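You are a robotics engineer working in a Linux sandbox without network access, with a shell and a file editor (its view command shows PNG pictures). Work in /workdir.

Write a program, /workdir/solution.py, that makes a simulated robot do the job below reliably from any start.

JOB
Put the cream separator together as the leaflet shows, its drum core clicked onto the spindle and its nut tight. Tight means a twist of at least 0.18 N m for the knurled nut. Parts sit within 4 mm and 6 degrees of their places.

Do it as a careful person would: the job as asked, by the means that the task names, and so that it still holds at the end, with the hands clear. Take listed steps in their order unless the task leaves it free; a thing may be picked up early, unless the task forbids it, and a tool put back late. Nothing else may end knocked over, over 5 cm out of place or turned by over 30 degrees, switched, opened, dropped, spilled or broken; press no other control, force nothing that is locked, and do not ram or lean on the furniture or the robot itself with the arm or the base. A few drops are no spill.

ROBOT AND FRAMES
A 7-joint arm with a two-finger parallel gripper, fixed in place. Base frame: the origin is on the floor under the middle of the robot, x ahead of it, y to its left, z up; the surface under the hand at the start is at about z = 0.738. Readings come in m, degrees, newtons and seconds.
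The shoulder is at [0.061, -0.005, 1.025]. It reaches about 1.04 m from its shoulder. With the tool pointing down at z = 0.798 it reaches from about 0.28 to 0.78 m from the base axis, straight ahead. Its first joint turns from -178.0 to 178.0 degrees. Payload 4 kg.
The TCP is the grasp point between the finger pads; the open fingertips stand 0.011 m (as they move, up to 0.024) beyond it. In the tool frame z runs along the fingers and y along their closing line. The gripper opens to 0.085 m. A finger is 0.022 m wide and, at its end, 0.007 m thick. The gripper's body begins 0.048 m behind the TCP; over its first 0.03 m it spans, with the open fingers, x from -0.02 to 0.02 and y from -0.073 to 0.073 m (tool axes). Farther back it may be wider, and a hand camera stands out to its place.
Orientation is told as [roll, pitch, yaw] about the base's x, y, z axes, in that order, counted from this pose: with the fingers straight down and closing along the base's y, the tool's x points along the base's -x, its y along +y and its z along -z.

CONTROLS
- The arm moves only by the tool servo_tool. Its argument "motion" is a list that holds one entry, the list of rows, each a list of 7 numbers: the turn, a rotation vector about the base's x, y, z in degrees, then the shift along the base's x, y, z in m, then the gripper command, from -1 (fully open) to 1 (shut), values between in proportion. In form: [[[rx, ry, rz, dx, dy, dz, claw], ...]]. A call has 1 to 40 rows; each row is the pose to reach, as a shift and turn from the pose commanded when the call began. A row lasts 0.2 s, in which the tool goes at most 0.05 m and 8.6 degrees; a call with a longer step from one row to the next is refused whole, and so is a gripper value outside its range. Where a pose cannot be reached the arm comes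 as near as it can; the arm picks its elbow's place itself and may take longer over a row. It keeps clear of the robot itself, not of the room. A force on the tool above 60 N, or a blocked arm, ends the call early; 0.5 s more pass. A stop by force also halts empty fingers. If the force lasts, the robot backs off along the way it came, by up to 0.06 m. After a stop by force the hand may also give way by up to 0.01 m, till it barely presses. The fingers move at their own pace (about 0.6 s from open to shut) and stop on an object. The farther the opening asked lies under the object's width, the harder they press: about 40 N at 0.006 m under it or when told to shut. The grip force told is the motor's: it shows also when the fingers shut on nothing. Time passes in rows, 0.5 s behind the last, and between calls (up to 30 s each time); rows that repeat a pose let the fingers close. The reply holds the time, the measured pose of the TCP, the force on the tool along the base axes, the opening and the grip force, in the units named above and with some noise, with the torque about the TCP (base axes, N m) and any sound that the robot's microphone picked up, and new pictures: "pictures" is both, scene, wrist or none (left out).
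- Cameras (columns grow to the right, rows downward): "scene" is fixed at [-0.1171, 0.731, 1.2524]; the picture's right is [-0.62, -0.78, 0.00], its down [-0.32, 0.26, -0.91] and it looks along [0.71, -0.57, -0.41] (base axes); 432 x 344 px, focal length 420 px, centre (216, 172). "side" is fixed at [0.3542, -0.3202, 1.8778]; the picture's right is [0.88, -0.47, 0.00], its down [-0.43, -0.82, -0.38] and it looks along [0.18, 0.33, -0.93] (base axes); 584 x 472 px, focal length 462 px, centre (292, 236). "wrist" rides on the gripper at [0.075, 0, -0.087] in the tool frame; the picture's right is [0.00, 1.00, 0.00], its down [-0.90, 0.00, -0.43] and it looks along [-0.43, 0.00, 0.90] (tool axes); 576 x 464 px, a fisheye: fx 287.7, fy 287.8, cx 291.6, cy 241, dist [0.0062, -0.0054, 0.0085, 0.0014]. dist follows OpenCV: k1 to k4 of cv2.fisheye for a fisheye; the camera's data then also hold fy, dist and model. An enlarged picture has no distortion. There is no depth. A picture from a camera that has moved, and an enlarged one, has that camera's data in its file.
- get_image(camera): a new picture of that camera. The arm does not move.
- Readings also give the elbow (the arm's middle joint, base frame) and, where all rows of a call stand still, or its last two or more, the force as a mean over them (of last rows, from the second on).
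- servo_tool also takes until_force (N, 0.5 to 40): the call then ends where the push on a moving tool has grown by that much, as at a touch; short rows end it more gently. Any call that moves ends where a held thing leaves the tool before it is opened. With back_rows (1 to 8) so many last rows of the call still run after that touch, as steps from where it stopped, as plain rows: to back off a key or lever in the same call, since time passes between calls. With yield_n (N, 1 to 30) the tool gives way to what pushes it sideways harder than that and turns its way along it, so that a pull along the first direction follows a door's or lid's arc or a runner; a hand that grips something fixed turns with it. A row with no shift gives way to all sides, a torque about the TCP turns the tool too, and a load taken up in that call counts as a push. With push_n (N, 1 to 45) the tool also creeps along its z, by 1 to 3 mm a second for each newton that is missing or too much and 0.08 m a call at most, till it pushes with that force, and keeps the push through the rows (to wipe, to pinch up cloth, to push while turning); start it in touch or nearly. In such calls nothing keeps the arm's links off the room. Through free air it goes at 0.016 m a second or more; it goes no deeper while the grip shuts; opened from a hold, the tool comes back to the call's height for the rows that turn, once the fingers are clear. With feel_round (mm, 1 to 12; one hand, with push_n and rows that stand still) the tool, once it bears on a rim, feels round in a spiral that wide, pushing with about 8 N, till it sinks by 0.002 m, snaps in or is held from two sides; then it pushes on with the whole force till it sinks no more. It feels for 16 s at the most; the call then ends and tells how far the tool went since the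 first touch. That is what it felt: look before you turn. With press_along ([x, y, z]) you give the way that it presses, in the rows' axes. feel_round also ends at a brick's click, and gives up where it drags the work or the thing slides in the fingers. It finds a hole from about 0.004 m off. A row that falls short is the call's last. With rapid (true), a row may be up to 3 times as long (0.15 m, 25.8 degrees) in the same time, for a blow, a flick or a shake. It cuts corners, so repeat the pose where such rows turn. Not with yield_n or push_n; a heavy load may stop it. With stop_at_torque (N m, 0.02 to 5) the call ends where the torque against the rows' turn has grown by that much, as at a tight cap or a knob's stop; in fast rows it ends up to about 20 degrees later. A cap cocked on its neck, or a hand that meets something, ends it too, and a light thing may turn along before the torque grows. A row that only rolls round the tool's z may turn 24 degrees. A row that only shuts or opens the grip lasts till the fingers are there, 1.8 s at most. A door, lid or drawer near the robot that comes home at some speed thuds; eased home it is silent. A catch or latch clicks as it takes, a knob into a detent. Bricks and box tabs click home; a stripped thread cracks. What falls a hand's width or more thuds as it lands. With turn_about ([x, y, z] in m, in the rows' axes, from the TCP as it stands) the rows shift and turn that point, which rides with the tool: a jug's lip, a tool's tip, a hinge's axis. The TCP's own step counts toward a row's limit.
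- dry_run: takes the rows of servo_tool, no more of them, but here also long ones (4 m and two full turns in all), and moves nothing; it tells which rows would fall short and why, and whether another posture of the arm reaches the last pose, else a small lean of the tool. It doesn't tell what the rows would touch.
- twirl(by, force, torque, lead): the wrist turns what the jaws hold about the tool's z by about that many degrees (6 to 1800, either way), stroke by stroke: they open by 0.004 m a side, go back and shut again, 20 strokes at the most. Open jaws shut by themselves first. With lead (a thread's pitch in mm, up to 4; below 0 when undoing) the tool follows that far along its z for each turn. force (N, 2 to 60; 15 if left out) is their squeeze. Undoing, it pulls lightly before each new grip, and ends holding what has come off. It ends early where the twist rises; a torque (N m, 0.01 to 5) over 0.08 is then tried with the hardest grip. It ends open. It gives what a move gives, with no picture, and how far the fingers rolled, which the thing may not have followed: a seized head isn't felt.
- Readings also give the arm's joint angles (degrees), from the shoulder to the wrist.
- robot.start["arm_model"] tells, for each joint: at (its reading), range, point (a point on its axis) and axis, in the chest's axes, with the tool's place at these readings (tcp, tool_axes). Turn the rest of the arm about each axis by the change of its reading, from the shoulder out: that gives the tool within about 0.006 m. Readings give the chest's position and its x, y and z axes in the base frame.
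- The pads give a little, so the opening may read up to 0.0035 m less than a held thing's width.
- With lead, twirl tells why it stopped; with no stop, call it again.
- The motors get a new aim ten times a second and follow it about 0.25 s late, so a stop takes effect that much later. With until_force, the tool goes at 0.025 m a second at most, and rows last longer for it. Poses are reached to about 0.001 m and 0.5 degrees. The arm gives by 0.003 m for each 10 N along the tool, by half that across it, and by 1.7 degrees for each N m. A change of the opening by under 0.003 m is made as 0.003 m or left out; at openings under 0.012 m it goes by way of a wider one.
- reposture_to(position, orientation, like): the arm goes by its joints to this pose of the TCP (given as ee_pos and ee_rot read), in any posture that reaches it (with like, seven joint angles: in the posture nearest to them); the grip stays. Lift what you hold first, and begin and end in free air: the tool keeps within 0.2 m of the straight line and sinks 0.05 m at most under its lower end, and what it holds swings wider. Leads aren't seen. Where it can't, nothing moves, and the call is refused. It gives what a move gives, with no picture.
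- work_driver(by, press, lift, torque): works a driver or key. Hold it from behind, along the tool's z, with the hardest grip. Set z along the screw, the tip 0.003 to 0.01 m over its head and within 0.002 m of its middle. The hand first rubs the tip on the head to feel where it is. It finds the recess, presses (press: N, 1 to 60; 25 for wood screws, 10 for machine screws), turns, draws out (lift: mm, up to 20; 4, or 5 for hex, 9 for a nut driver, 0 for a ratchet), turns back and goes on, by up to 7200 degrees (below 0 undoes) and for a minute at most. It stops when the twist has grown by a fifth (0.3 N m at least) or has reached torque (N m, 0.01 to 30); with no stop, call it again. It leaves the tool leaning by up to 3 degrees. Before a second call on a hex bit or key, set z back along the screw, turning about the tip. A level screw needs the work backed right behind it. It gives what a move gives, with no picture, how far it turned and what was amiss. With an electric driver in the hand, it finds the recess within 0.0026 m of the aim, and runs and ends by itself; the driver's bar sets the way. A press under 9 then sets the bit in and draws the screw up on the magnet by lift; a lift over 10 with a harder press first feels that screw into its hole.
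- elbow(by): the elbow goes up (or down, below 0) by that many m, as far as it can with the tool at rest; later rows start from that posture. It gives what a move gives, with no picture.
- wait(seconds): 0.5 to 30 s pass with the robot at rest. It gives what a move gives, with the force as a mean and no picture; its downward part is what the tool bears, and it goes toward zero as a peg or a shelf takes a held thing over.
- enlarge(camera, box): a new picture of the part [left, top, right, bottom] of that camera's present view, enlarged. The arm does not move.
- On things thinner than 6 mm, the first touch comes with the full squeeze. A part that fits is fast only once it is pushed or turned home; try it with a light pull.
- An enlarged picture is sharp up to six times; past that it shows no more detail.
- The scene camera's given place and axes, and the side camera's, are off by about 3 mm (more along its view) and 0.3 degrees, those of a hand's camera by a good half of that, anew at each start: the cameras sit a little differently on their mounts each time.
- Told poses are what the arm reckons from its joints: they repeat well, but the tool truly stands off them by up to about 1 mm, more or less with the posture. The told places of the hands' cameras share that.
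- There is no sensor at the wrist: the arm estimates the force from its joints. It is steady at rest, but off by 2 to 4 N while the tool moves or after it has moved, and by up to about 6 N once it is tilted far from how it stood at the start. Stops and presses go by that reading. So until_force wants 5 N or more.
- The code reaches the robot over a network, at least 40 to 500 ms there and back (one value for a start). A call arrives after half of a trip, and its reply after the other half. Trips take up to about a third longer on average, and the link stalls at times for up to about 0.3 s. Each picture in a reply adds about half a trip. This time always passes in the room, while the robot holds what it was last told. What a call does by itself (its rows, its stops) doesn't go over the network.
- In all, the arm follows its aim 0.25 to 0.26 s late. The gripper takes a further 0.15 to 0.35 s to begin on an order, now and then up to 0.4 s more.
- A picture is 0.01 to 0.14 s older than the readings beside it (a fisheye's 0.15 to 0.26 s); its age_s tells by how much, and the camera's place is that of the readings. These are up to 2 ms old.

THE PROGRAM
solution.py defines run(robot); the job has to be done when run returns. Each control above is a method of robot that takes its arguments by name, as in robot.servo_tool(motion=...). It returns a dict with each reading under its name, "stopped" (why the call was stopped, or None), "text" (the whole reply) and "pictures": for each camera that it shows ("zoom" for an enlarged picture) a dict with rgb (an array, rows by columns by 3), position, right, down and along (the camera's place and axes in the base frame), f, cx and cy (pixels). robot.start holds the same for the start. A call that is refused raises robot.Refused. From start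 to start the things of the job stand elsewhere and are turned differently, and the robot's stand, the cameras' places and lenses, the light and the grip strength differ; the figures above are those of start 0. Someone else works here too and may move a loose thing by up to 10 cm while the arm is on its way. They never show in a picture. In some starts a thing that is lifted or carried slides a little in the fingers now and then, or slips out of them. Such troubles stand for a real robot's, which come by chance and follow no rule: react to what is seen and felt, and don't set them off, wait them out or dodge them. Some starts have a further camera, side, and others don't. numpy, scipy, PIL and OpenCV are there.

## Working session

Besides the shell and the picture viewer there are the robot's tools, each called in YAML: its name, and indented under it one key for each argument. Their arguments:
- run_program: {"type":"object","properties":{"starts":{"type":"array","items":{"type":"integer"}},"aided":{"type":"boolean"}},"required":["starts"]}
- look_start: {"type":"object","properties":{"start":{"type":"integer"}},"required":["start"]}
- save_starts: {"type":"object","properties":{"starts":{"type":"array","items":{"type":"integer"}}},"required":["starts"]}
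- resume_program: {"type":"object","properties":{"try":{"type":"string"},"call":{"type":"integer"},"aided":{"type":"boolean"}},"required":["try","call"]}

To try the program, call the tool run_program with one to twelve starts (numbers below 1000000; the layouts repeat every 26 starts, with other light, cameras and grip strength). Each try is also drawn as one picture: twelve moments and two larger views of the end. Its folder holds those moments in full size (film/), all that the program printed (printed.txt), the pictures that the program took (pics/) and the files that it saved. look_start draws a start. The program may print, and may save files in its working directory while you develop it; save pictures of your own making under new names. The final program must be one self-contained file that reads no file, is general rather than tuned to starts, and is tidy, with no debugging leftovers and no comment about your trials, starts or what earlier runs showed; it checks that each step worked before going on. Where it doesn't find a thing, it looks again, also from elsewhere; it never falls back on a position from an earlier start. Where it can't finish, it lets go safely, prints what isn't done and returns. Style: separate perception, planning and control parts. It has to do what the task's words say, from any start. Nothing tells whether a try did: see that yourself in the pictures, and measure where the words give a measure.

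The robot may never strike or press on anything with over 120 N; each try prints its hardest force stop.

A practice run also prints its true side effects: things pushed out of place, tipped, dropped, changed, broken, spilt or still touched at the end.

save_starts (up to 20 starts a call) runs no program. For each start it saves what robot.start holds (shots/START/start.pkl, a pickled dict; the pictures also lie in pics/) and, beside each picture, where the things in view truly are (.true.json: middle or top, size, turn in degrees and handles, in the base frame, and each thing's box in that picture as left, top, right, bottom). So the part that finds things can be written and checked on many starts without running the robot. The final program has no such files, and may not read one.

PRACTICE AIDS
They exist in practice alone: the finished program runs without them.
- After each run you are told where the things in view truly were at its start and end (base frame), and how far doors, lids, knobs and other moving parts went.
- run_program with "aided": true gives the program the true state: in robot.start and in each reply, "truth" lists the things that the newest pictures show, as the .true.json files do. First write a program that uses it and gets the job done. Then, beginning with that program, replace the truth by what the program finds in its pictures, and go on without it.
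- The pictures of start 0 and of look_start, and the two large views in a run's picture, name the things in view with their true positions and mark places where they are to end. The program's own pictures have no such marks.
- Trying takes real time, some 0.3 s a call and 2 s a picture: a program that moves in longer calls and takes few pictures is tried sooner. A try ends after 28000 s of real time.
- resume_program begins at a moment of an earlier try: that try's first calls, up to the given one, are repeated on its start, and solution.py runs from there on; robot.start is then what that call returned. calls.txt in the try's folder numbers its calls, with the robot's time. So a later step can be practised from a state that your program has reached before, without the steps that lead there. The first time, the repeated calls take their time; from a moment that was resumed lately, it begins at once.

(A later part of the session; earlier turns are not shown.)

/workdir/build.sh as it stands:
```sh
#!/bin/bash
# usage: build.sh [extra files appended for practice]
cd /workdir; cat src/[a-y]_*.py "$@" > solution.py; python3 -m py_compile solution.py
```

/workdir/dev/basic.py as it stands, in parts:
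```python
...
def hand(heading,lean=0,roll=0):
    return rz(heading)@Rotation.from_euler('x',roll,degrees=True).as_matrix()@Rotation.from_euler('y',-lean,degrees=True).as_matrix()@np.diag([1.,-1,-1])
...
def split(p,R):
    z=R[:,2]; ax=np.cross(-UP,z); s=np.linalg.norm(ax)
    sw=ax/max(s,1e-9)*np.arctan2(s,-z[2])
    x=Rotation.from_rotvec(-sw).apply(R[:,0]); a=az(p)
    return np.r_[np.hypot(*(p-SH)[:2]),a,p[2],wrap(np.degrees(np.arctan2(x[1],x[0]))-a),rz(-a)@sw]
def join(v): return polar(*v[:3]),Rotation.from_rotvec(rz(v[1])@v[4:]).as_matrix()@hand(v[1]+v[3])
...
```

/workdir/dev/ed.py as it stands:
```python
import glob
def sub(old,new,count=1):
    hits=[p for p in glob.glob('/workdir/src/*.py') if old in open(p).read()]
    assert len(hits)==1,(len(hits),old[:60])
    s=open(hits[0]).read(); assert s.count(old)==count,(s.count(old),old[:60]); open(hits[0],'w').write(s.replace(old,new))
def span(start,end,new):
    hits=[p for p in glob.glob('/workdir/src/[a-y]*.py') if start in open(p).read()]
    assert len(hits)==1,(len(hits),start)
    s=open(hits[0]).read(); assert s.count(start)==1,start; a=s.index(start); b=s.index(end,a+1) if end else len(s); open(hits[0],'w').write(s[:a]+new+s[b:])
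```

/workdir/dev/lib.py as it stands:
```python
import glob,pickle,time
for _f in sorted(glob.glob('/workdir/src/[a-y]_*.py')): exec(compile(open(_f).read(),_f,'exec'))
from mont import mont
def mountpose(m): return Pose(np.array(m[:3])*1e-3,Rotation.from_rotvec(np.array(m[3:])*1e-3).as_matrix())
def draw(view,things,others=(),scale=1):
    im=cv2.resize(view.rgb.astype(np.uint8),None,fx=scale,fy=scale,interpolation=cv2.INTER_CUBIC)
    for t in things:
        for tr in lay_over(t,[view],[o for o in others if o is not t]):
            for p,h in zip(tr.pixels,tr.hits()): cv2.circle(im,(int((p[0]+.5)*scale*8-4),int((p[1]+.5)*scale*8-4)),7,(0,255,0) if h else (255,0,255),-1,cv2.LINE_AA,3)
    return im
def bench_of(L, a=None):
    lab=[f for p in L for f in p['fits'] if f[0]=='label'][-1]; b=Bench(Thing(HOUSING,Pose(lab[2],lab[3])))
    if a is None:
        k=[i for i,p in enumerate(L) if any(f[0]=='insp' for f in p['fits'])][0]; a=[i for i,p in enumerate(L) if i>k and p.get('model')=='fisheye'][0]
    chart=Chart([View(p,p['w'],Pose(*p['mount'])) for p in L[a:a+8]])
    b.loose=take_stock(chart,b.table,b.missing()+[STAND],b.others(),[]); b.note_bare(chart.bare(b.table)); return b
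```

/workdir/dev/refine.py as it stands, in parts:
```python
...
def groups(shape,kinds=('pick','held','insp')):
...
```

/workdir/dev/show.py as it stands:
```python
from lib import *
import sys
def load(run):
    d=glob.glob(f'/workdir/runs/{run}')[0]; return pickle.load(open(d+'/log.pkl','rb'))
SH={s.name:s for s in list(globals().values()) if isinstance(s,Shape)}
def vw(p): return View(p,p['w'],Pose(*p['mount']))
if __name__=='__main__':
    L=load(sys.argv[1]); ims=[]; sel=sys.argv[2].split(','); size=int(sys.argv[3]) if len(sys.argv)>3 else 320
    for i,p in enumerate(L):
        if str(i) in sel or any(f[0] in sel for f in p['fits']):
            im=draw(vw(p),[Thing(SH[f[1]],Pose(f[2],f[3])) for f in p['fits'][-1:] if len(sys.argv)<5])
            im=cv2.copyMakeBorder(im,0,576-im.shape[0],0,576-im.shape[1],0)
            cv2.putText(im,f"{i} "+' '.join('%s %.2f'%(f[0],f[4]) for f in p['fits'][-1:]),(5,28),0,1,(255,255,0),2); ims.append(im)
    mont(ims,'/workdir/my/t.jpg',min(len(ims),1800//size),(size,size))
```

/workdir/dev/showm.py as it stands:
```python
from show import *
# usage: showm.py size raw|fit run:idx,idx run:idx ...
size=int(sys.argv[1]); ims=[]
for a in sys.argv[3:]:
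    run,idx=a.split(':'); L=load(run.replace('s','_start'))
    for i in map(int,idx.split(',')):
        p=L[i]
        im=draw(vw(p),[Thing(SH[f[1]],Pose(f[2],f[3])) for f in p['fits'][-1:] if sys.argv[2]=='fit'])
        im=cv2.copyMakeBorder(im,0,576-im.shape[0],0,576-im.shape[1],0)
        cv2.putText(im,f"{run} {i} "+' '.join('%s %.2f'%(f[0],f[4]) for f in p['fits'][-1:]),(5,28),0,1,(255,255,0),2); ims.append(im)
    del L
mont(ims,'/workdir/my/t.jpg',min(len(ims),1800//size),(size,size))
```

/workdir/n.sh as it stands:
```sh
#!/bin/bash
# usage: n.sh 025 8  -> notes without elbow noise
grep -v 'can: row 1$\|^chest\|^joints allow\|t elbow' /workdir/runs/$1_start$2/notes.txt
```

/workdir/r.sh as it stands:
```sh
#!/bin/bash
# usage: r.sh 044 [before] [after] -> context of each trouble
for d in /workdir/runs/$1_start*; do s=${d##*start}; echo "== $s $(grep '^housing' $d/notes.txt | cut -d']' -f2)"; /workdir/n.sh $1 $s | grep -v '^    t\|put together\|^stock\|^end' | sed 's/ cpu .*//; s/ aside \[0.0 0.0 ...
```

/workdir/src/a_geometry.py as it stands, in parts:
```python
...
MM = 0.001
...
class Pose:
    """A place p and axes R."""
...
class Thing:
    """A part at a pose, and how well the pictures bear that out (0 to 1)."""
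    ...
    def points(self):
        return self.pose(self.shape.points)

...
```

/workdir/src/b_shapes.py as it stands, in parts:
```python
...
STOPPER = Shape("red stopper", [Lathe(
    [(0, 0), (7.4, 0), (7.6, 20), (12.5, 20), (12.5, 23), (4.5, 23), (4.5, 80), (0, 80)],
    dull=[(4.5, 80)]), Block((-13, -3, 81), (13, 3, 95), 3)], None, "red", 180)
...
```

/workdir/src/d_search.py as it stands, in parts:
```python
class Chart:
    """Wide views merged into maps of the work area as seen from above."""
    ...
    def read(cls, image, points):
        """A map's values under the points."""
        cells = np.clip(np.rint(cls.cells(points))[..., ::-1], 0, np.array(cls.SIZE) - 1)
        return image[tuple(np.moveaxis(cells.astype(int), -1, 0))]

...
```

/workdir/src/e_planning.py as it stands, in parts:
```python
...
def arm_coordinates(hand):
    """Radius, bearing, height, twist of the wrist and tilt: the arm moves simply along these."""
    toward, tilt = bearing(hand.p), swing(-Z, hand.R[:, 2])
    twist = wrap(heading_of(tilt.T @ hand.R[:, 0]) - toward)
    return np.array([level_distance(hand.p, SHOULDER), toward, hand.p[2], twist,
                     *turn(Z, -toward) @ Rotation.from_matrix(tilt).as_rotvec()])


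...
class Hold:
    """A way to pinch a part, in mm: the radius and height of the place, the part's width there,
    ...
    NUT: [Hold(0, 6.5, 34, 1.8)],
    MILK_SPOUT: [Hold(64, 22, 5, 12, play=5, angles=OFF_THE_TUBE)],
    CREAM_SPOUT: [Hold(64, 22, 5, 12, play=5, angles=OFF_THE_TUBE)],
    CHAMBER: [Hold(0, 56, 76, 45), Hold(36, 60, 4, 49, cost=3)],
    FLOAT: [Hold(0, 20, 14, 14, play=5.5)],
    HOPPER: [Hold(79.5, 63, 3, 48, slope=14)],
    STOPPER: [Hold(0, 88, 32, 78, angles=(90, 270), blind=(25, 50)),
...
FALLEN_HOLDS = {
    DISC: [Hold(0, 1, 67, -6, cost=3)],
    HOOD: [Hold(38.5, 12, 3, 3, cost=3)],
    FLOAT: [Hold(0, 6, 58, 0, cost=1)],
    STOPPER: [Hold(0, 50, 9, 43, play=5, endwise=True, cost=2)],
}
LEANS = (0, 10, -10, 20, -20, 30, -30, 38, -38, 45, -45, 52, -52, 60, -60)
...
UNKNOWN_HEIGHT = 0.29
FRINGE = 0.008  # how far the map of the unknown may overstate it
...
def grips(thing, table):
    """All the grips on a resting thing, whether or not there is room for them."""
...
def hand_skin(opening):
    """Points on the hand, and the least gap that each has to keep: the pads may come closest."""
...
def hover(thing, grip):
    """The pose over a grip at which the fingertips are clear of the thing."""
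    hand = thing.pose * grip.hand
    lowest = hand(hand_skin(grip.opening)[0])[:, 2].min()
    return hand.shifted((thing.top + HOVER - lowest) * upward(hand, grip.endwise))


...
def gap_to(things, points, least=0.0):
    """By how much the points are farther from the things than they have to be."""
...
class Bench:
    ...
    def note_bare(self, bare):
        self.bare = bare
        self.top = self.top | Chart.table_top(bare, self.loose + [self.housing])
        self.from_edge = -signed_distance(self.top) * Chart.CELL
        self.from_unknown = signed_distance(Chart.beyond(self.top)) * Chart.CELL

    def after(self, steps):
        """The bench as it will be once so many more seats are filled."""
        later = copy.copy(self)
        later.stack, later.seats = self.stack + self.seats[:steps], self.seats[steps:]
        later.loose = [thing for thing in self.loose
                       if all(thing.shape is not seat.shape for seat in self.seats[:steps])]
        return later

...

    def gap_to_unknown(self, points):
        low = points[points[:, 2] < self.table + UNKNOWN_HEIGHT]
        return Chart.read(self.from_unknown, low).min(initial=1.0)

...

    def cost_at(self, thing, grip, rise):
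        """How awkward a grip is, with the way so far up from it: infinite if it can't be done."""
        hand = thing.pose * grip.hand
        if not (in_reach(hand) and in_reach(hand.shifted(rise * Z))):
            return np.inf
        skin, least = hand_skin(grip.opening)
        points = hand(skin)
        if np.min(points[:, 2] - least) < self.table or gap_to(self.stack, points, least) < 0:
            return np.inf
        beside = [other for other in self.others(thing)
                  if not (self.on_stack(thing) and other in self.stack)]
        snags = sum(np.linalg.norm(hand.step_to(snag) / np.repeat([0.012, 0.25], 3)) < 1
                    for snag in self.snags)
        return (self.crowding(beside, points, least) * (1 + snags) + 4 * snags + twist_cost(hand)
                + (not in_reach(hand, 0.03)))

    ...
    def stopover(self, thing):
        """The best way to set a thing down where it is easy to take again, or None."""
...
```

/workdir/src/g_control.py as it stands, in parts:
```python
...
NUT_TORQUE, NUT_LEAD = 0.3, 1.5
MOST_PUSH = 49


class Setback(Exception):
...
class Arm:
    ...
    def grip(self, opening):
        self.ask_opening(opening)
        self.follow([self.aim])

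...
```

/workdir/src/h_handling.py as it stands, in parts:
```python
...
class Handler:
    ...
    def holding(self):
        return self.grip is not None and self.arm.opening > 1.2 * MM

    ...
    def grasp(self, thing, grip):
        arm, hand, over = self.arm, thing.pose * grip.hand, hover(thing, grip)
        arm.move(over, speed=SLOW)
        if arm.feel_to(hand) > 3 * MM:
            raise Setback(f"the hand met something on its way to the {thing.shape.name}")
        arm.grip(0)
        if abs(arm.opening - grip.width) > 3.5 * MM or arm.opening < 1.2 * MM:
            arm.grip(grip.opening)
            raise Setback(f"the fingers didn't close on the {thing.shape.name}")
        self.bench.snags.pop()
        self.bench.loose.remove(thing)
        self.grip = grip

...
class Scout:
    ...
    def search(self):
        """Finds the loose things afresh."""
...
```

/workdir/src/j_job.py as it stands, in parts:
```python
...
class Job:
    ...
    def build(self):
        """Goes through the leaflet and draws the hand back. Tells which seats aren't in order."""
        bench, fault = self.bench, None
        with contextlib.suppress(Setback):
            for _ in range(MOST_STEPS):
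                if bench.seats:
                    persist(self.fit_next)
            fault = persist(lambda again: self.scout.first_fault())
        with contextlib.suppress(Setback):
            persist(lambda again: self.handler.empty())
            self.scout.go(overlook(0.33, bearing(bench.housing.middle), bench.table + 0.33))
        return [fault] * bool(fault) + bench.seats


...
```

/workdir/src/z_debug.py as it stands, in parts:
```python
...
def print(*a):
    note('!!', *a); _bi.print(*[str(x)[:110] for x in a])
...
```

View /workdir/runs/048_start96/film.png

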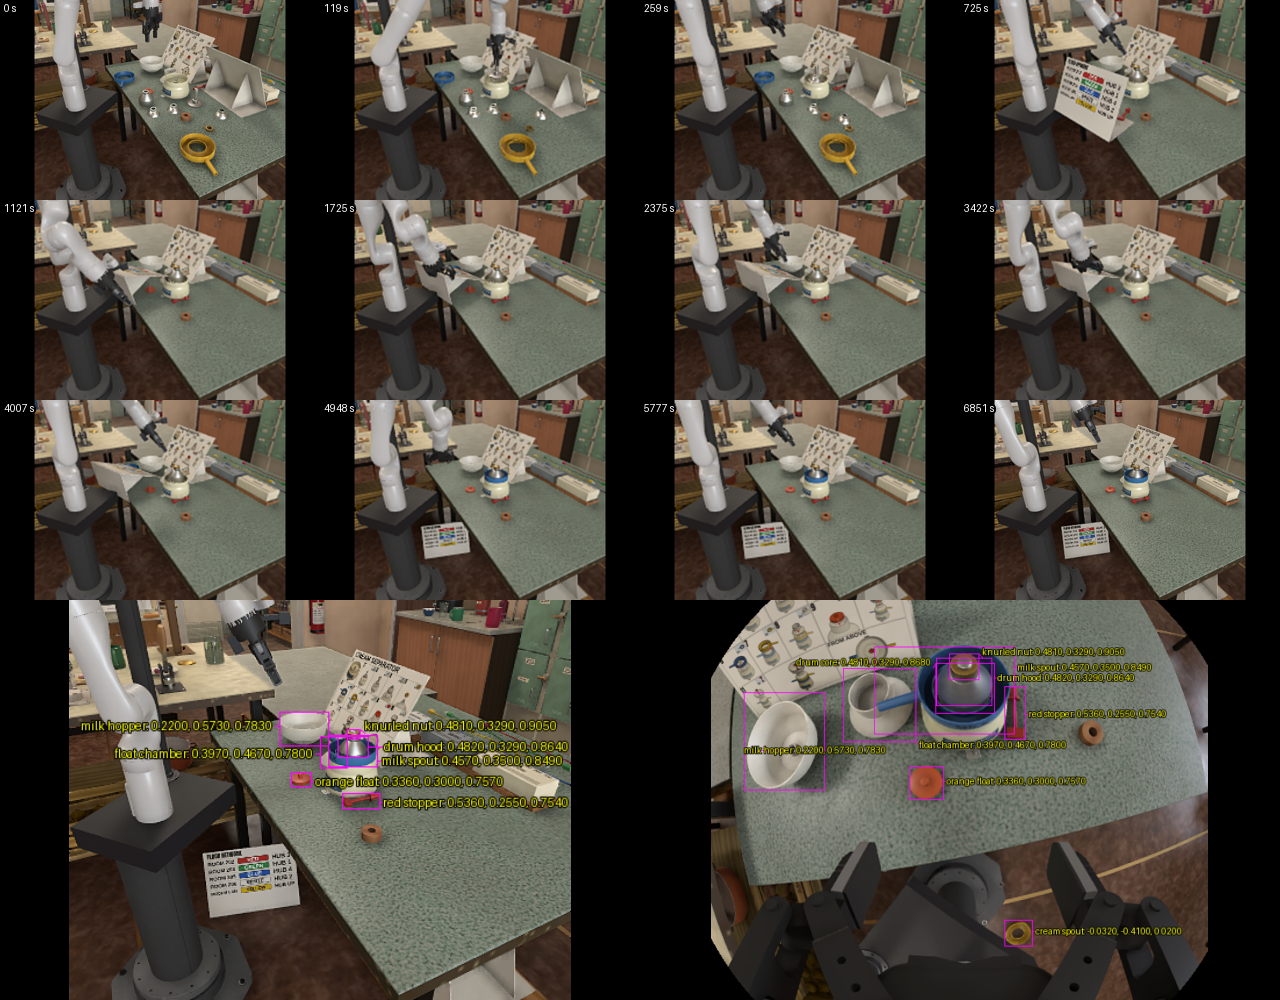

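```bash
cd /workdir && ./n.sh 048 96 | grep -B3 -A8 'seen 62' | cut -c1-120; ./n.sh 048 122 | grep -A14 -m1 '^stopover' | cut -c1-130; grep -c porch runs/048*/notes.txt | cut -d_ -f2 | tr '\n' ' '; cd dev; python3 showm.py 400 raw 048s96:62,63 048s122:52,53; python3 - <<'E'
import glob,re,collections
W=collections.defaultdict(list)
for f in glob.glob('/workdir/runs/04[468]_start*/notes.txt'):
    name=None; st=0
    for l in open(f):
        if l.startswith(('plan','stopover')): name=' '.join(l.split()[1:3])
        if l.startswith('  seen'): st=1
        elif st==1 and ' feel ' in l: st=2
        elif st==2:
            m=re.search(r' w ([\d.]+)',l); st=0
            if m: W[name].append(float(m[1]))
for k,v in W.items(): print(k,sorted(set(v)))
E
```

```text
  porch [-26.2 -45.5 105.0]
    t 549.60 n 11  p [593.7 408.6 921.6] err [-0.9 0.5 0.2] F [-1.0 -0.8 0.9] w 46.3  
    t 558.20 n 40 feel p [620.5 453.5 816.0] err [-0.4 -0.1 -0.4] F [-0.2 -1.0 0.5] w 46.3  
  seen 62 [2.6 2.9 0.0] 2.14 m 0.80
    t 559.20 n 1  p [621.2 458.0 816.3] err [0.1 -0.4 -0.1] F [-0.5 -2.2 -0.2] w 46.3  
    t 562.80 n 15 feel p [620.7 458.3 772.4] err [-0.1 -0.3 -0.2] F [-0.4 -0.5 1.5] w 46.3  
    t 568.40 n 1  p [620.3 458.5 773.0] err [-0.5 -0.1 0.4] F [-1.1 -2.7 1.3] w 34.8  
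    t 570.20 n 6  p [620.9 459.2 794.6] err [0.1 0.6 0.0] F [0.3 0.0 -3.6] w 34.8  
  porch [-28.8 -49.8 115.1]
    t 580.00 n 43 feel p [592.2 408.3 909.1] err [0.2 -0.6 -0.6] F [-0.3 -0.1 -2.9] w 34.8  
    t 586.70 n 29  p [495.8 87.7 794.8] err [-0.1 -0.3 -1.0] F [-1.2 -0.6 -3.2] w 34.8  HEARD thud
  held 63 [-3.0 0.6 4.2] [5.5 7.7 4.8] m 0.77
stopover red stopper tilt 93.61 r0.69 tw11 lean11 -> r0.46 tw119 lean11 [514.3 72.0 744.8] tilt 93.61 w 9.00 cost 54.37 cpu 5.66
stopover red stopper tilt 93.61 r0.69 tw11 lean11 -> r0.46 tw119 lean11 [514.3 72.0 744.8] tilt 93.61 w 9.00 cost 54.37 cpu 5.62
  porch [-27.9 -48.3 111.5]
    t 509.00 n 11  p [570.1 373.9 920.8] err [-0.6 0.8 -0.3] F [1.8 0.1 -1.0] w 18.9  
    t 518.80 n 42 feel p [598.3 421.4 809.9] err [-0.3 -0.0 0.2] F [0.2 -1.9 -2.0] w 18.9  
  seen 48 [2.1 2.4 0.0] 0.63 m 0.76
    t 520.10 n 1  p [600.0 424.4 810.4] err [-0.4 0.2 0.7] F [2.9 0.4 -1.9] w 18.9  
    t 523.80 n 15 feel p [602.3 432.3 767.0] err [-0.3 0.2 0.1] F [0.6 -0.5 -1.0] w 18.9  
    t 525.10 n 1  p [602.4 432.2 767.0] err [-0.2 0.1 0.1] F [0.6 -0.5 -1.0] w 8.8  
    t 527.00 n 6  p [602.8 432.0 789.4] err [0.2 -0.1 0.5] F [0.8 -0.2 -2.6] w 8.8  
  porch [-33.4 -57.9 133.6]
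    t 538.70 n 50 feel p [569.7 373.6 922.5] err [0.4 -0.6 -0.1] F [1.1 0.2 -1.9] w 8.8  
    t 543.90 n 22  p [514.5 73.2 789.7] err [-0.3 -0.3 -0.2] F [1.8 -0.5 -1.0] w 8.8  
  held 49 [-0.2 -0.3 1.8] [-2.8 1.4 -0.7] m 0.95
    t 546.30 n 5  p [516.0 75.2 774.2] err [0.4 0.7 -0.5] F [2.2 -0.5 -3.0] w 8.8  
start122/notes.txt:2 start52/notes.txt:0 start53/notes.txt:0 start54/notes.txt:0 start55/notes.txt:0 start56/notes.txt:0 start57/notes.txt:0 start58/notes.txt:0 start59/notes.txt:2 start96/notes.txt:2 drum core [18.6, 18.7, 18.8, 18.9]
cone disc [29.0, 29.1, 29.2, 29.3, 29.5, 29.6, 29.7, 29.9, 30.0, 30.1, 30.3, 30.4, 30.5, 30.7, 30.8, 30.9]
drum hood [31.5, 31.6, 31.9, 32.0, 32.1, 32.3, 32.4, 32.5, 32.6]
knurled nut [33.1, 33.2, 33.3, 33.5, 33.6, 33.7, 33.9, 34.0, 34.3, 34.4, 34.5, 34.6, 34.7, 34.8]
milk spout [4.7, 4.8, 4.9, 5.1, 5.2, 5.3, 5.6, 5.7]
cream spout [4.8, 4.9, 5.0, 5.1, 5.3, 5.6, 5.9, 6.0, 6.1, 6.3, 6.4, 6.5, 6.7]
float chamber [5.3, 75.1, 75.2, 75.6, 75.9, 76.0, 76.3, 76.4, 76.5, 76.6, 76.8, 76.9, 77.0]
orange float [13.9, 14.0, 14.1]
milk hopper [2.7, 2.8, 3.1, 3.2, 3.3, 3.6, 3.7, 4.0, 4.1, 4.3, 4.6, 4.7, 4.8, 5.2, 5.3]
red stopper [8.7, 8.8, 11.9, 12.0, 31.8, 31.9, 32.0, 32.1, 32.9, 34.8]
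```

View /workdir/my/t.jpg

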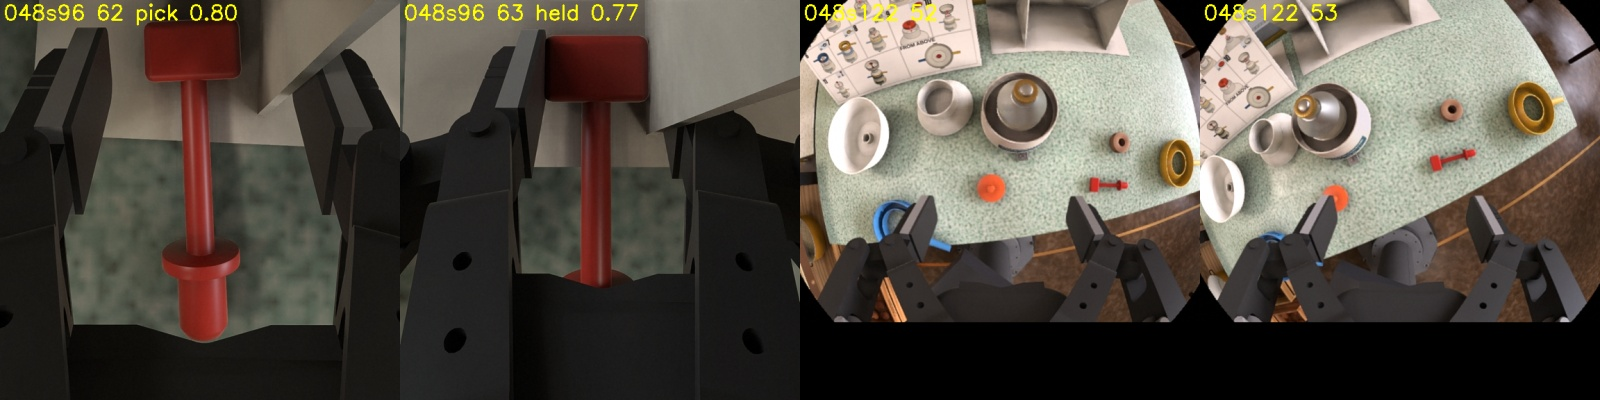

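```bash
cd /workdir/dev && cat > _t.py <<'E'
from show import *
FALLEN_HOLDS[STOPPER]=[Hold(0, h, 9, h-7, play=5, endwise=True, cost=2) for h in (38,44,50,56,62)]
keep=[]
for run in ('046_start70','048_start96','048_start122'):
    L=load(run)[:24]; b=bench_of(L); keep.append(L)
    f=[f for i,p in enumerate(L) for f in p['fits'] if f[1]=='red stopper'][0]
    b.loose=[t for t in b.loose if t.upright]; b.top=0*b.top; b.note_bare(b.bare)
    b=b.after(6); st=Thing(STOPPER,Pose(f[2],f[3])); b.loose.append(st); print('---',run, np.round(st.middle*1e3))
    out=[]
    for g in grips(st,b.table):
        h=st.pose*g.hand; up=hover(st,g).p-h.p; c=b.cost_at(st,g,up[2]); sk,le=hand_skin(g.opening); P=h(sk)
        if c<np.inf and g.opening-g.width>.007: out.append((round(float(c+g.cost),1),round(g.width*1e3),round(g.hand(.018*Z)[2]*1e3),round(-np.degrees(arm_coordinates(h)[5])),round(float(gap_to([st],P,le/5))*1e3,1),round(float(b.gap_to_unknown(P))*1e3),round(float(b.gap_to_unknown(P[P[:,2]<b.table+.04]))*1e3)))
    for o in sorted(out)[:7]: print(o)
pickle.dump(keep,open('/workdir/my/l18.pkl','wb'))
E
python3 _t.py
```

```text
--- 046_start70 [600. 429. 751.]
(51.2, 9, 59, 19, 4.7, -58, -16)
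(52.3, 9, 41, 9, 4.4, -60, 0)
(53.4, 9, 53, 17, 3.7, -59, -11)
(54.2, 9, 47, 9, 4.7, -64, -5)
(55.4, 9, 65, 19, 0.3, -64, -19)
(56.3, 32, 90, 29, 6.5, -66, -41)
(57.4, 9, 47, 13, 4.0, -66, -4)
--- 048_start96 [600. 429. 756.]
(44.5, 9, 59, 19, 4.5, -52, -10)
(45.0, 9, 41, 9, 4.2, -54, 5)
(47.4, 9, 65, 19, 0.2, -57, -14)
(48.1, 9, 47, 9, 4.5, -59, 0)
(49.4, 9, 47, 12, 4.2, -59, 2)
(50.6, 9, 59, 12, 4.2, -61, -9)
(51.1, 9, 53, 12, 4.2, -61, -3)
--- 048_start122 [599. 429. 746.]
(43.1, 9, 59, 19, 4.5, -51, -10)
(43.6, 9, 41, 9, 4.2, -53, 5)
(47.3, 9, 65, 19, 0.2, -57, -14)
(47.8, 9, 47, 9, 4.5, -58, 0)
(51.9, 9, 47, 12, 4.2, -61, 0)
(53.4, 9, 53, 9, 4.5, -64, -5)
(56.8, 9, 53, 12, 4.2, -67, -5)
```

```bash
cd /workdir/dev && cat > _e.py <<'E'
from ed import *
span('''    def gap_to_unknown(self''','''    def cost_at(''','''    def gap_to_unknown(self, points, height=UNKNOWN_HEIGHT):
        low = points[points[:, 2] < self.table + height]
        return Chart.read(self.from_unknown, low).min(initial=1.0)

    def crowding(self, things, points, least=0.0):
        """The cost of coming near the things or the unknown: infinite where a thing is touched,
        and high where the fingertips might pinch something unknown."""
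        gap = gap_to(things, points, least)
        if gap < 0:
            return np.inf
        return 4 * (max(1 - gap / 0.016, 0) ** 3
                    + max(1 - self.gap_to_unknown(points) / 0.025, 0) ** 2
                    + min(self.gap_to_unknown(points, 0.04) / FRINGE, 0) ** 2)

''')
sub('''    STOPPER: [Hold(0, 50, 9, 43, play=5, endwise=True, cost=2)],
''','''    STOPPER: [Hold(0, 54, 9, 47, play=5, endwise=True, cost=2),
              Hold(0, 38, 9, 31, play=5, endwise=True, cost=3)],
''')
sub('''        if abs(arm.opening - grip.width) > 3.5 * MM or arm.opening < 1.2 * MM:
''','''        if not max(grip.width - 3.5 * MM, EMPTY) < arm.opening < grip.width + 2.2 * MM:
''')
sub('''self.arm.opening > 1.2 * MM''','''self.arm.opening > EMPTY''')
sub('''MOST_PUSH = 49
''','''MOST_PUSH = 49
EMPTY = 1.2 * MM  # shut fingers that read less than this hold nothing
''')
sub('''Hold(64, 22, 5, 12,''','''Hold(64, 22, 5.5, 12,''',2)
sub('''Hold(79.5, 63, 3, 48, slope=14)''','''Hold(79.5, 63, 4, 48, slope=14)''')
sub('''Hold(36, 60, 4, 49, cost=3)''','''Hold(36, 60, 4.5, 49, cost=3)''')
sub('''Hold(38.5, 12, 3, 3, cost=3)''','''Hold(38.5, 12, 4.5, 3, cost=3)''')
sub('''didn't close on the {thing.shape.name}")''','''didn't close on the {thing.shape.name} alone")''')
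E
python3 _e.py; cat > _t.py <<'E'
from show import *
for L in pickle.load(open('/workdir/my/l18.pkl','rb')):
    b=bench_of(L)
    f=[f for i,p in enumerate(L) for f in p['fits'] if f[1]=='red stopper'][0]
    b.loose=[t for t in b.loose if t.upright]; b.top=0*b.top; b.note_bare(b.bare)
    b=b.after(6); st=Thing(STOPPER,Pose(f[2],f[3])); b.loose.append(st)
    p=b.stopover(st); g=p.grip; print(p.cost,g.width,g.hand(.018*Z)[2],np.degrees(arm_coordinates(st.pose*g.hand)[5]),p.aside,p.goal.pose.tilt)
E
python3 _t.py; grep ' 5[23][0-9]\.' ../runs/048_start96/calls.txt | head -8; python3 cont.py 048_start96 6 1
```

```text
54.36294795708929 0.009000000000000001 0.041036991532599015 -9.484524480551961 [0. 0. 0.] 93.1706870326757
47.059470532617404 0.009000000000000001 0.04103452610351963 -8.795935789043797 [0. 0. 0.] 93.84286228896835
45.56372830312023 0.009000000000000001 0.041035409769360674 -8.909381922554783 [0. 0. 0.] 93.61353713879582
219 521.6 s servo_tool
220 523.0 s elbow
221 527.1 s servo_tool
222 527.2 s enlarge
223 528.1 s elbow
224 532.7 s servo_tool
225 532.8 s enlarge
```

resume_program:
  try: "048_start96"
  call: 225

```text
start 96: the program ran to its end; ended at 755 s after 98 calls; force stops 0; side effects: none; picture: runs/049_start96/film.png
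truly, at the start (base frame, m): cone disc middle [0.757, 0.207, 0.759], turned -68.0 degrees; cone disc middle [0.53, 0.16, 0.759], turned -162.0 degrees; cone disc middle [0.451, 0.093, 0.759], turned -134.0 degrees; drum hood middle [0.373, 0.17, 0.778], turned 148.0 degrees; milk spout middle [0.132, 0.34, 0.76], turned -67.0 degrees; cream spout middle [0.732, -0.093, 0.76], turned -47.0 degrees; float chamber middle [0.397, 0.467, 0.78], turned -36.0 degrees; orange float middle [0.334, 0.271, 0.757], turned -37.0 degrees; milk hopper middle [0.22, 0.573, 0.783], turned -45.0 degrees; red stopper middle [0.6, 0.429, 0.755], turned -39.0 degrees; drum core middle [0.615, 0.26, 0.79], turned 32.0 degrees; knurled nut middle [0.728, 0.075, 0.75], turned 75.0 degrees
truly, at the end (base frame, m): cone disc middle [0.482, 0.329, 0.87], turned -46.0 degrees; cone disc middle [0.482, 0.329, 0.858], turned -143.0 degrees; cone disc middle [0.481, 0.329, 0.846], turned -109.0 degrees; drum hood middle [0.482, 0.329, 0.864], turned 153.0 degrees; milk spout middle [0.458, 0.349, 0.849], turned 139.0 degrees; cream spout middle [0.732, -0.093, 0.76], turned -47.0 degrees; float chamber middle [0.397, 0.467, 0.78], turned -36.0 degrees; orange float middle [0.334, 0.271, 0.757], turned -37.0 degrees; milk hopper middle [0.22, 0.573, 0.783], turned -45.0 degrees; red stopper middle [0.504, 0.119, 0.754], turned 165.0 degrees; drum core middle [0.481, 0.329, 0.868], turned 52.0 degrees; knurled nut middle [0.481, 0.329, 0.905], turned 95.0 degrees; wiring chart middle [0.76, 0.408, 0.866], turned 139.0 degrees
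steps done
```

```bash
cd /workdir && ./n.sh 049 96 | grep -A16 -m1 '^stopover' | cut -c1-130 | tail -16; ./build.sh src/z_debug.py; ./n.sh 048 59 | grep -B1 -A3 porch | cut -c1-130; ./r.sh 048 4 0 | sed -n '/== 57/,/== 58/p'
```

```text
stopover red stopper tilt 94.12 r0.68 tw12 lean10 -> r0.47 tw-121 lean10 [504.3 119.1 754.0] tilt 94.12 w 9.00 cost 47.97 cpu 7.19
  porch [-25.9 -44.9 103.7]
    t 614.20 n 11  p [563.4 368.5 922.4] err [0.2 0.3 0.3] F [-0.8 0.1 -1.0] w 19.2  
    t 622.60 n 39 feel p [588.9 413.4 818.0] err [-0.2 0.3 -0.5] F [-0.8 0.0 -0.6] w 19.2  
  seen 12 [-0.1 0.2 0.0] -0.20 m 0.78
    t 623.60 n 1  p [589.1 413.1 818.5] err [-0.1 -0.1 0.0] F [-0.8 -0.1 -0.4] w 19.2  
    t 627.40 n 16 feel p [592.7 419.7 773.4] err [-0.5 -0.3 -0.7] F [-0.7 0.0 1.1] w 19.2  
    t 628.80 n 1  p [592.6 419.9 773.8] err [-0.6 -0.1 -0.3] F [-1.0 0.0 0.9] w 8.9  
    t 630.60 n 6  p [593.3 420.2 796.4] err [0.1 0.2 0.3] F [-0.2 0.1 -1.4] w 8.9  
  porch [-27.3 -47.2 109.0]
    t 640.00 n 41 feel p [565.6 372.7 904.4] err [-0.4 -0.2 -0.8] F [-1.3 -0.3 -1.2] w 8.9  
    t 646.20 n 28  p [505.9 130.1 796.5] err [-0.8 0.2 -0.5] F [-1.6 1.0 -0.1] w 8.9  
  held 13 [0.3 -0.1 1.8] [-1.6 2.3 -0.3] m 0.97
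    t 648.10 n 5  p [506.0 130.3 781.6] err [-0.1 0.4 -0.2] F [-0.5 0.4 0.8] w 8.9  
    t 649.50 n 4 feel p [506.1 129.8 773.4] err [-0.0 -0.1 1.1] F [0.6 -0.3 2.7] w 8.9  
    t 650.30 n 1  p [506.2 129.8 773.3] err [0.1 -0.1 -0.1] F [1.0 0.0 1.3] w 8.9  
plan milk hopper n 11 r0.56 tw-4 lean14 -> r0.55 tw1 lean14 aside [0.0 0.0 0.0] cost 10.70 cpu 1.19
  porch [0.0 -14.7 29.4]
    t 634.30 n 21  p [438.5 398.1 887.6] err [-0.0 -0.1 -0.4] F [-1.0 1.1 -0.9] w 17.2  
    t 637.00 n 11 feel p [438.5 413.2 858.1] err [-0.0 0.3 -0.6] F [-0.8 0.9 -0.2] w 17.2  
  seen 66 [0.9 0.7 -0.3] 0.00 m 0.84
--
    t 645.30 n 6  p [429.8 423.5 824.3] err [0.2 0.1 -0.3] F [-0.8 0.8 -2.0] w 3.3  
  porch [-13.0 -7.5 30.0]
    t 648.30 n 12 feel p [416.7 416.0 854.9] err [0.0 0.1 0.4] F [-1.3 2.3 -2.4] w 3.3  
    t 655.60 n 33  p [612.4 8.9 1054.9] err [0.2 -0.3 0.1] F [-0.8 0.5 -2.2] w 3.3  
  held 67 [-4.1 0.2 -1.2] [-0.4 0.5 0.0] m 0.67
== 57  -122.00 0.98 1.00
  held 33 [0.2 -0.1 -0.3] [-0.2 -0.6 -0.0] m 0.88
  insp cone disc 34 [0.7 0.1 0.0] tilt 0.08 yaw 0.00 m 0.89
plan drum hood n 5 r0.34 tw7 lean0 -> r0.54 tw-7 lean0 cost 0.01
  seen 36 [2.5 -1.8 0.0] 0.00 m 0.26
!! Setback: the drum hood isn't where it was.
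--
  held 66 [0.4 0.0 1.1] [-0.0 -0.4 -0.0] m 0.91
  insp float chamber 67 [-1.1 -1.0 0.4] tilt 0.11 yaw 0.00 m 0.89
  tube 69 0.07 m 0.35
  tube 70 -12.03 m 0.44
!! The cream spout has shifted, and is fitted anew.
== 58  -132.00 1.23 1.00
```

```bash
cd /workdir && python3 - <<'E'
import glob,re
for f in sorted(glob.glob('/workdir/runs/04[68]_start*/notes.txt')):
    L=[l.strip() for l in open(f) if 't elbow' not in l]
    for i,l in enumerate(L):
        if l.startswith('insp float chamber') and L[i+2].startswith('tube') and 'feel' in L[i-6]:
            held=L[i-8]; e=lambda s: re.search(r'err (\[.*?\]) F (\[.*?\])',s)
            prev=[x for x in L[:i] if x.startswith('insp cream')][-1]
            print(f.split('start')[1].split('/')[0].rjust(3),L[i+2].split()[2].rjust(5),L[i+3].split()[2].rjust(6),'|',re.findall(r'\[.*?\]',prev)[0].ljust(16),re.findall(r'\[.*?\]',held)[-1].ljust(16),*[x.ljust(16) for x in e(L[i-6]).groups()],e(L[i-4])[1].ljust(16),'w',L[i-6].split(' w ')[1][:4],'stop' if 'stopped' in L[i-6] else '')
E
```

```text
 34 -0.31   2.00 | [0.6 -0.2 -0.1]  [-0.1 -0.3 -0.0] [0.3 -0.3 1.9]   [0.3 -0.6 4.1]   [-0.2 -0.2 -0.2] w 75.2 
 41  1.69   0.46 | [-0.5 0.2 0.5]   [-0.2 -0.1 0.0]  [0.5 0.6 3.1]    [1.6 1.5 4.4]    [-0.1 -0.4 0.1]  w 76.9 
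 42  0.90   0.92 | [0.3 0.3 0.3]    [-0.4 0.3 -0.0]  [-0.0 0.7 1.7]   [0.6 -2.2 4.5]   [-0.0 0.5 0.0]   w 75.9 
 43 -0.03  -0.56 | [-0.0 0.4 -0.0]  [0.1 -0.2 -0.0]  [0.3 0.3 2.2]    [-1.0 -0.6 4.2]  [0.3 0.1 -0.1]   w 76.0 
 45 -0.39  -4.31 | [-0.6 -0.2 0.1]  [-0.1 -0.4 0.0]  [0.1 0.6 2.2]    [0.1 0.0 2.7]    [-0.1 0.3 -0.3]  w 77.0 
 46  0.54  -0.04 | [-0.6 1.0 0.5]   [-0.0 0.4 -0.0]  [0.2 -0.2 2.2]   [-1.3 1.0 1.5]   [0.2 -0.3 -0.1]  w 75.6 
 47  0.87  -0.79 | [-0.3 -0.4 -0.8] [0.3 -0.1 -0.0]  [0.2 0.3 0.3]    [-0.6 0.7 -0.9]  [0.1 0.2 0.1]    w 76.4 
 48 -0.08   0.99 | [1.3 0.3 -0.1]   [0.0 0.2 -0.0]   [0.7 0.7 1.7]    [-1.3 0.3 1.4]   [0.3 -0.3 0.3]   w 76.4 
 49  2.97   0.30 | [-0.5 -0.3 0.9]  [-0.2 0.0 0.0]   [0.1 0.5 2.1]    [0.6 -1.8 2.1]   [-0.1 0.6 -0.3]  w 75.6 
 50 -0.56   0.33 | [0.7 0.9 -0.2]   [-0.1 -0.3 -0.0] [-0.4 -0.4 2.2]  [-0.3 1.6 4.2]   [-0.5 -0.3 0.0]  w 76.3 
 51 -1.70  -1.40 | [0.8 -0.2 0.1]   [-0.1 0.2 -0.0]  [0.1 0.1 2.3]    [0.4 -0.2 2.5]   [0.2 0.0 -0.2]   w 75.6 
 70  0.21   0.15 | [0.7 0.1 -0.1]   [0.2 -0.3 0.0]   [0.9 0.5 2.3]    [-1.8 -1.9 6.3]  [-0.2 0.2 0.1]   w 76.8 
122 -0.80  -0.09 | [-0.1 -0.3 1.1]  [-0.1 0.1 -0.0]  [0.4 -0.1 2.3]   [1.9 -2.4 2.1]   [0.4 -0.1 0.0]   w 76.6 
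 52 -0.31   0.25 | [0.4 0.3 1.1]    [0.0 0.2 -0.0]   [0.4 0.2 2.4]    [-1.3 0.1 2.4]   [-0.4 -0.7 -0.1] w 75.6 
 53  0.89  -0.77 | [-0.0 -0.4 -0.3] [-0.1 -0.2 0.0]  [0.4 0.9 2.6]    [-1.0 0.4 3.2]   [-0.1 0.1 0.5]   w 76.5 
 54  0.08  -0.09 | [0.1 -0.1 0.0]   [0.1 -0.2 0.0]   [0.6 0.3 3.0]    [0.6 -1.1 6.3]   [0.0 0.5 0.5]    w 76.5 
 55 -0.06   0.86 | [-0.2 -0.3 0.0]  [0.3 0.2 -0.0]   [-0.0 0.1 2.1]   [0.1 0.0 3.2]    [-0.3 0.1 -0.1]  w 76.3 
 56  0.54  -0.69 | [-0.3 0.5 -0.1]  [0.8 0.1 -0.0]   [0.6 -0.2 2.7]   [-0.7 0.9 2.7]   [0.7 -0.3 0.0]   w 5.3 
 57  0.07 -12.03 | [0.0 -0.2 -0.1]  [-0.0 -0.4 -0.0] [0.9 0.7 1.5]    [-0.9 1.0 4.6]   [-0.2 -0.2 0.4]  w 76.8 
 57 -3.46  -1.50 | [0.1 0.2 -0.3]   [0.1 -0.1 -0.0]  [1.0 0.6 2.9]    [0.3 3.5 3.1]    [0.0 0.3 0.3]    w 76.3 
 58  1.13   0.14 | [-0.7 0.3 0.6]   [0.3 -0.1 0.0]   [0.6 0.3 2.4]    [0.4 0.7 -0.9]   [0.2 0.1 0.1]    w 75.2 
 59 -3.71  -1.32 | [-0.7 -0.3 0.8]  [-0.2 -0.3 0.0]  [0.6 0.4 2.7]    [-2.5 2.0 2.1]   [0.1 0.8 0.0]    w 76.9 
```

```bash
cd /workdir/dev && cat > _e.py <<'E'
from ed import *
sub('''bench.table + 0.33))''','''bench.table + 0.4))''')
E
python3 _e.py; cd ..; ./build.sh src/z_debug.py; df -h /workdir | tail -1
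```

```text
/dev/vda        252G   17G   65G  21% /
```

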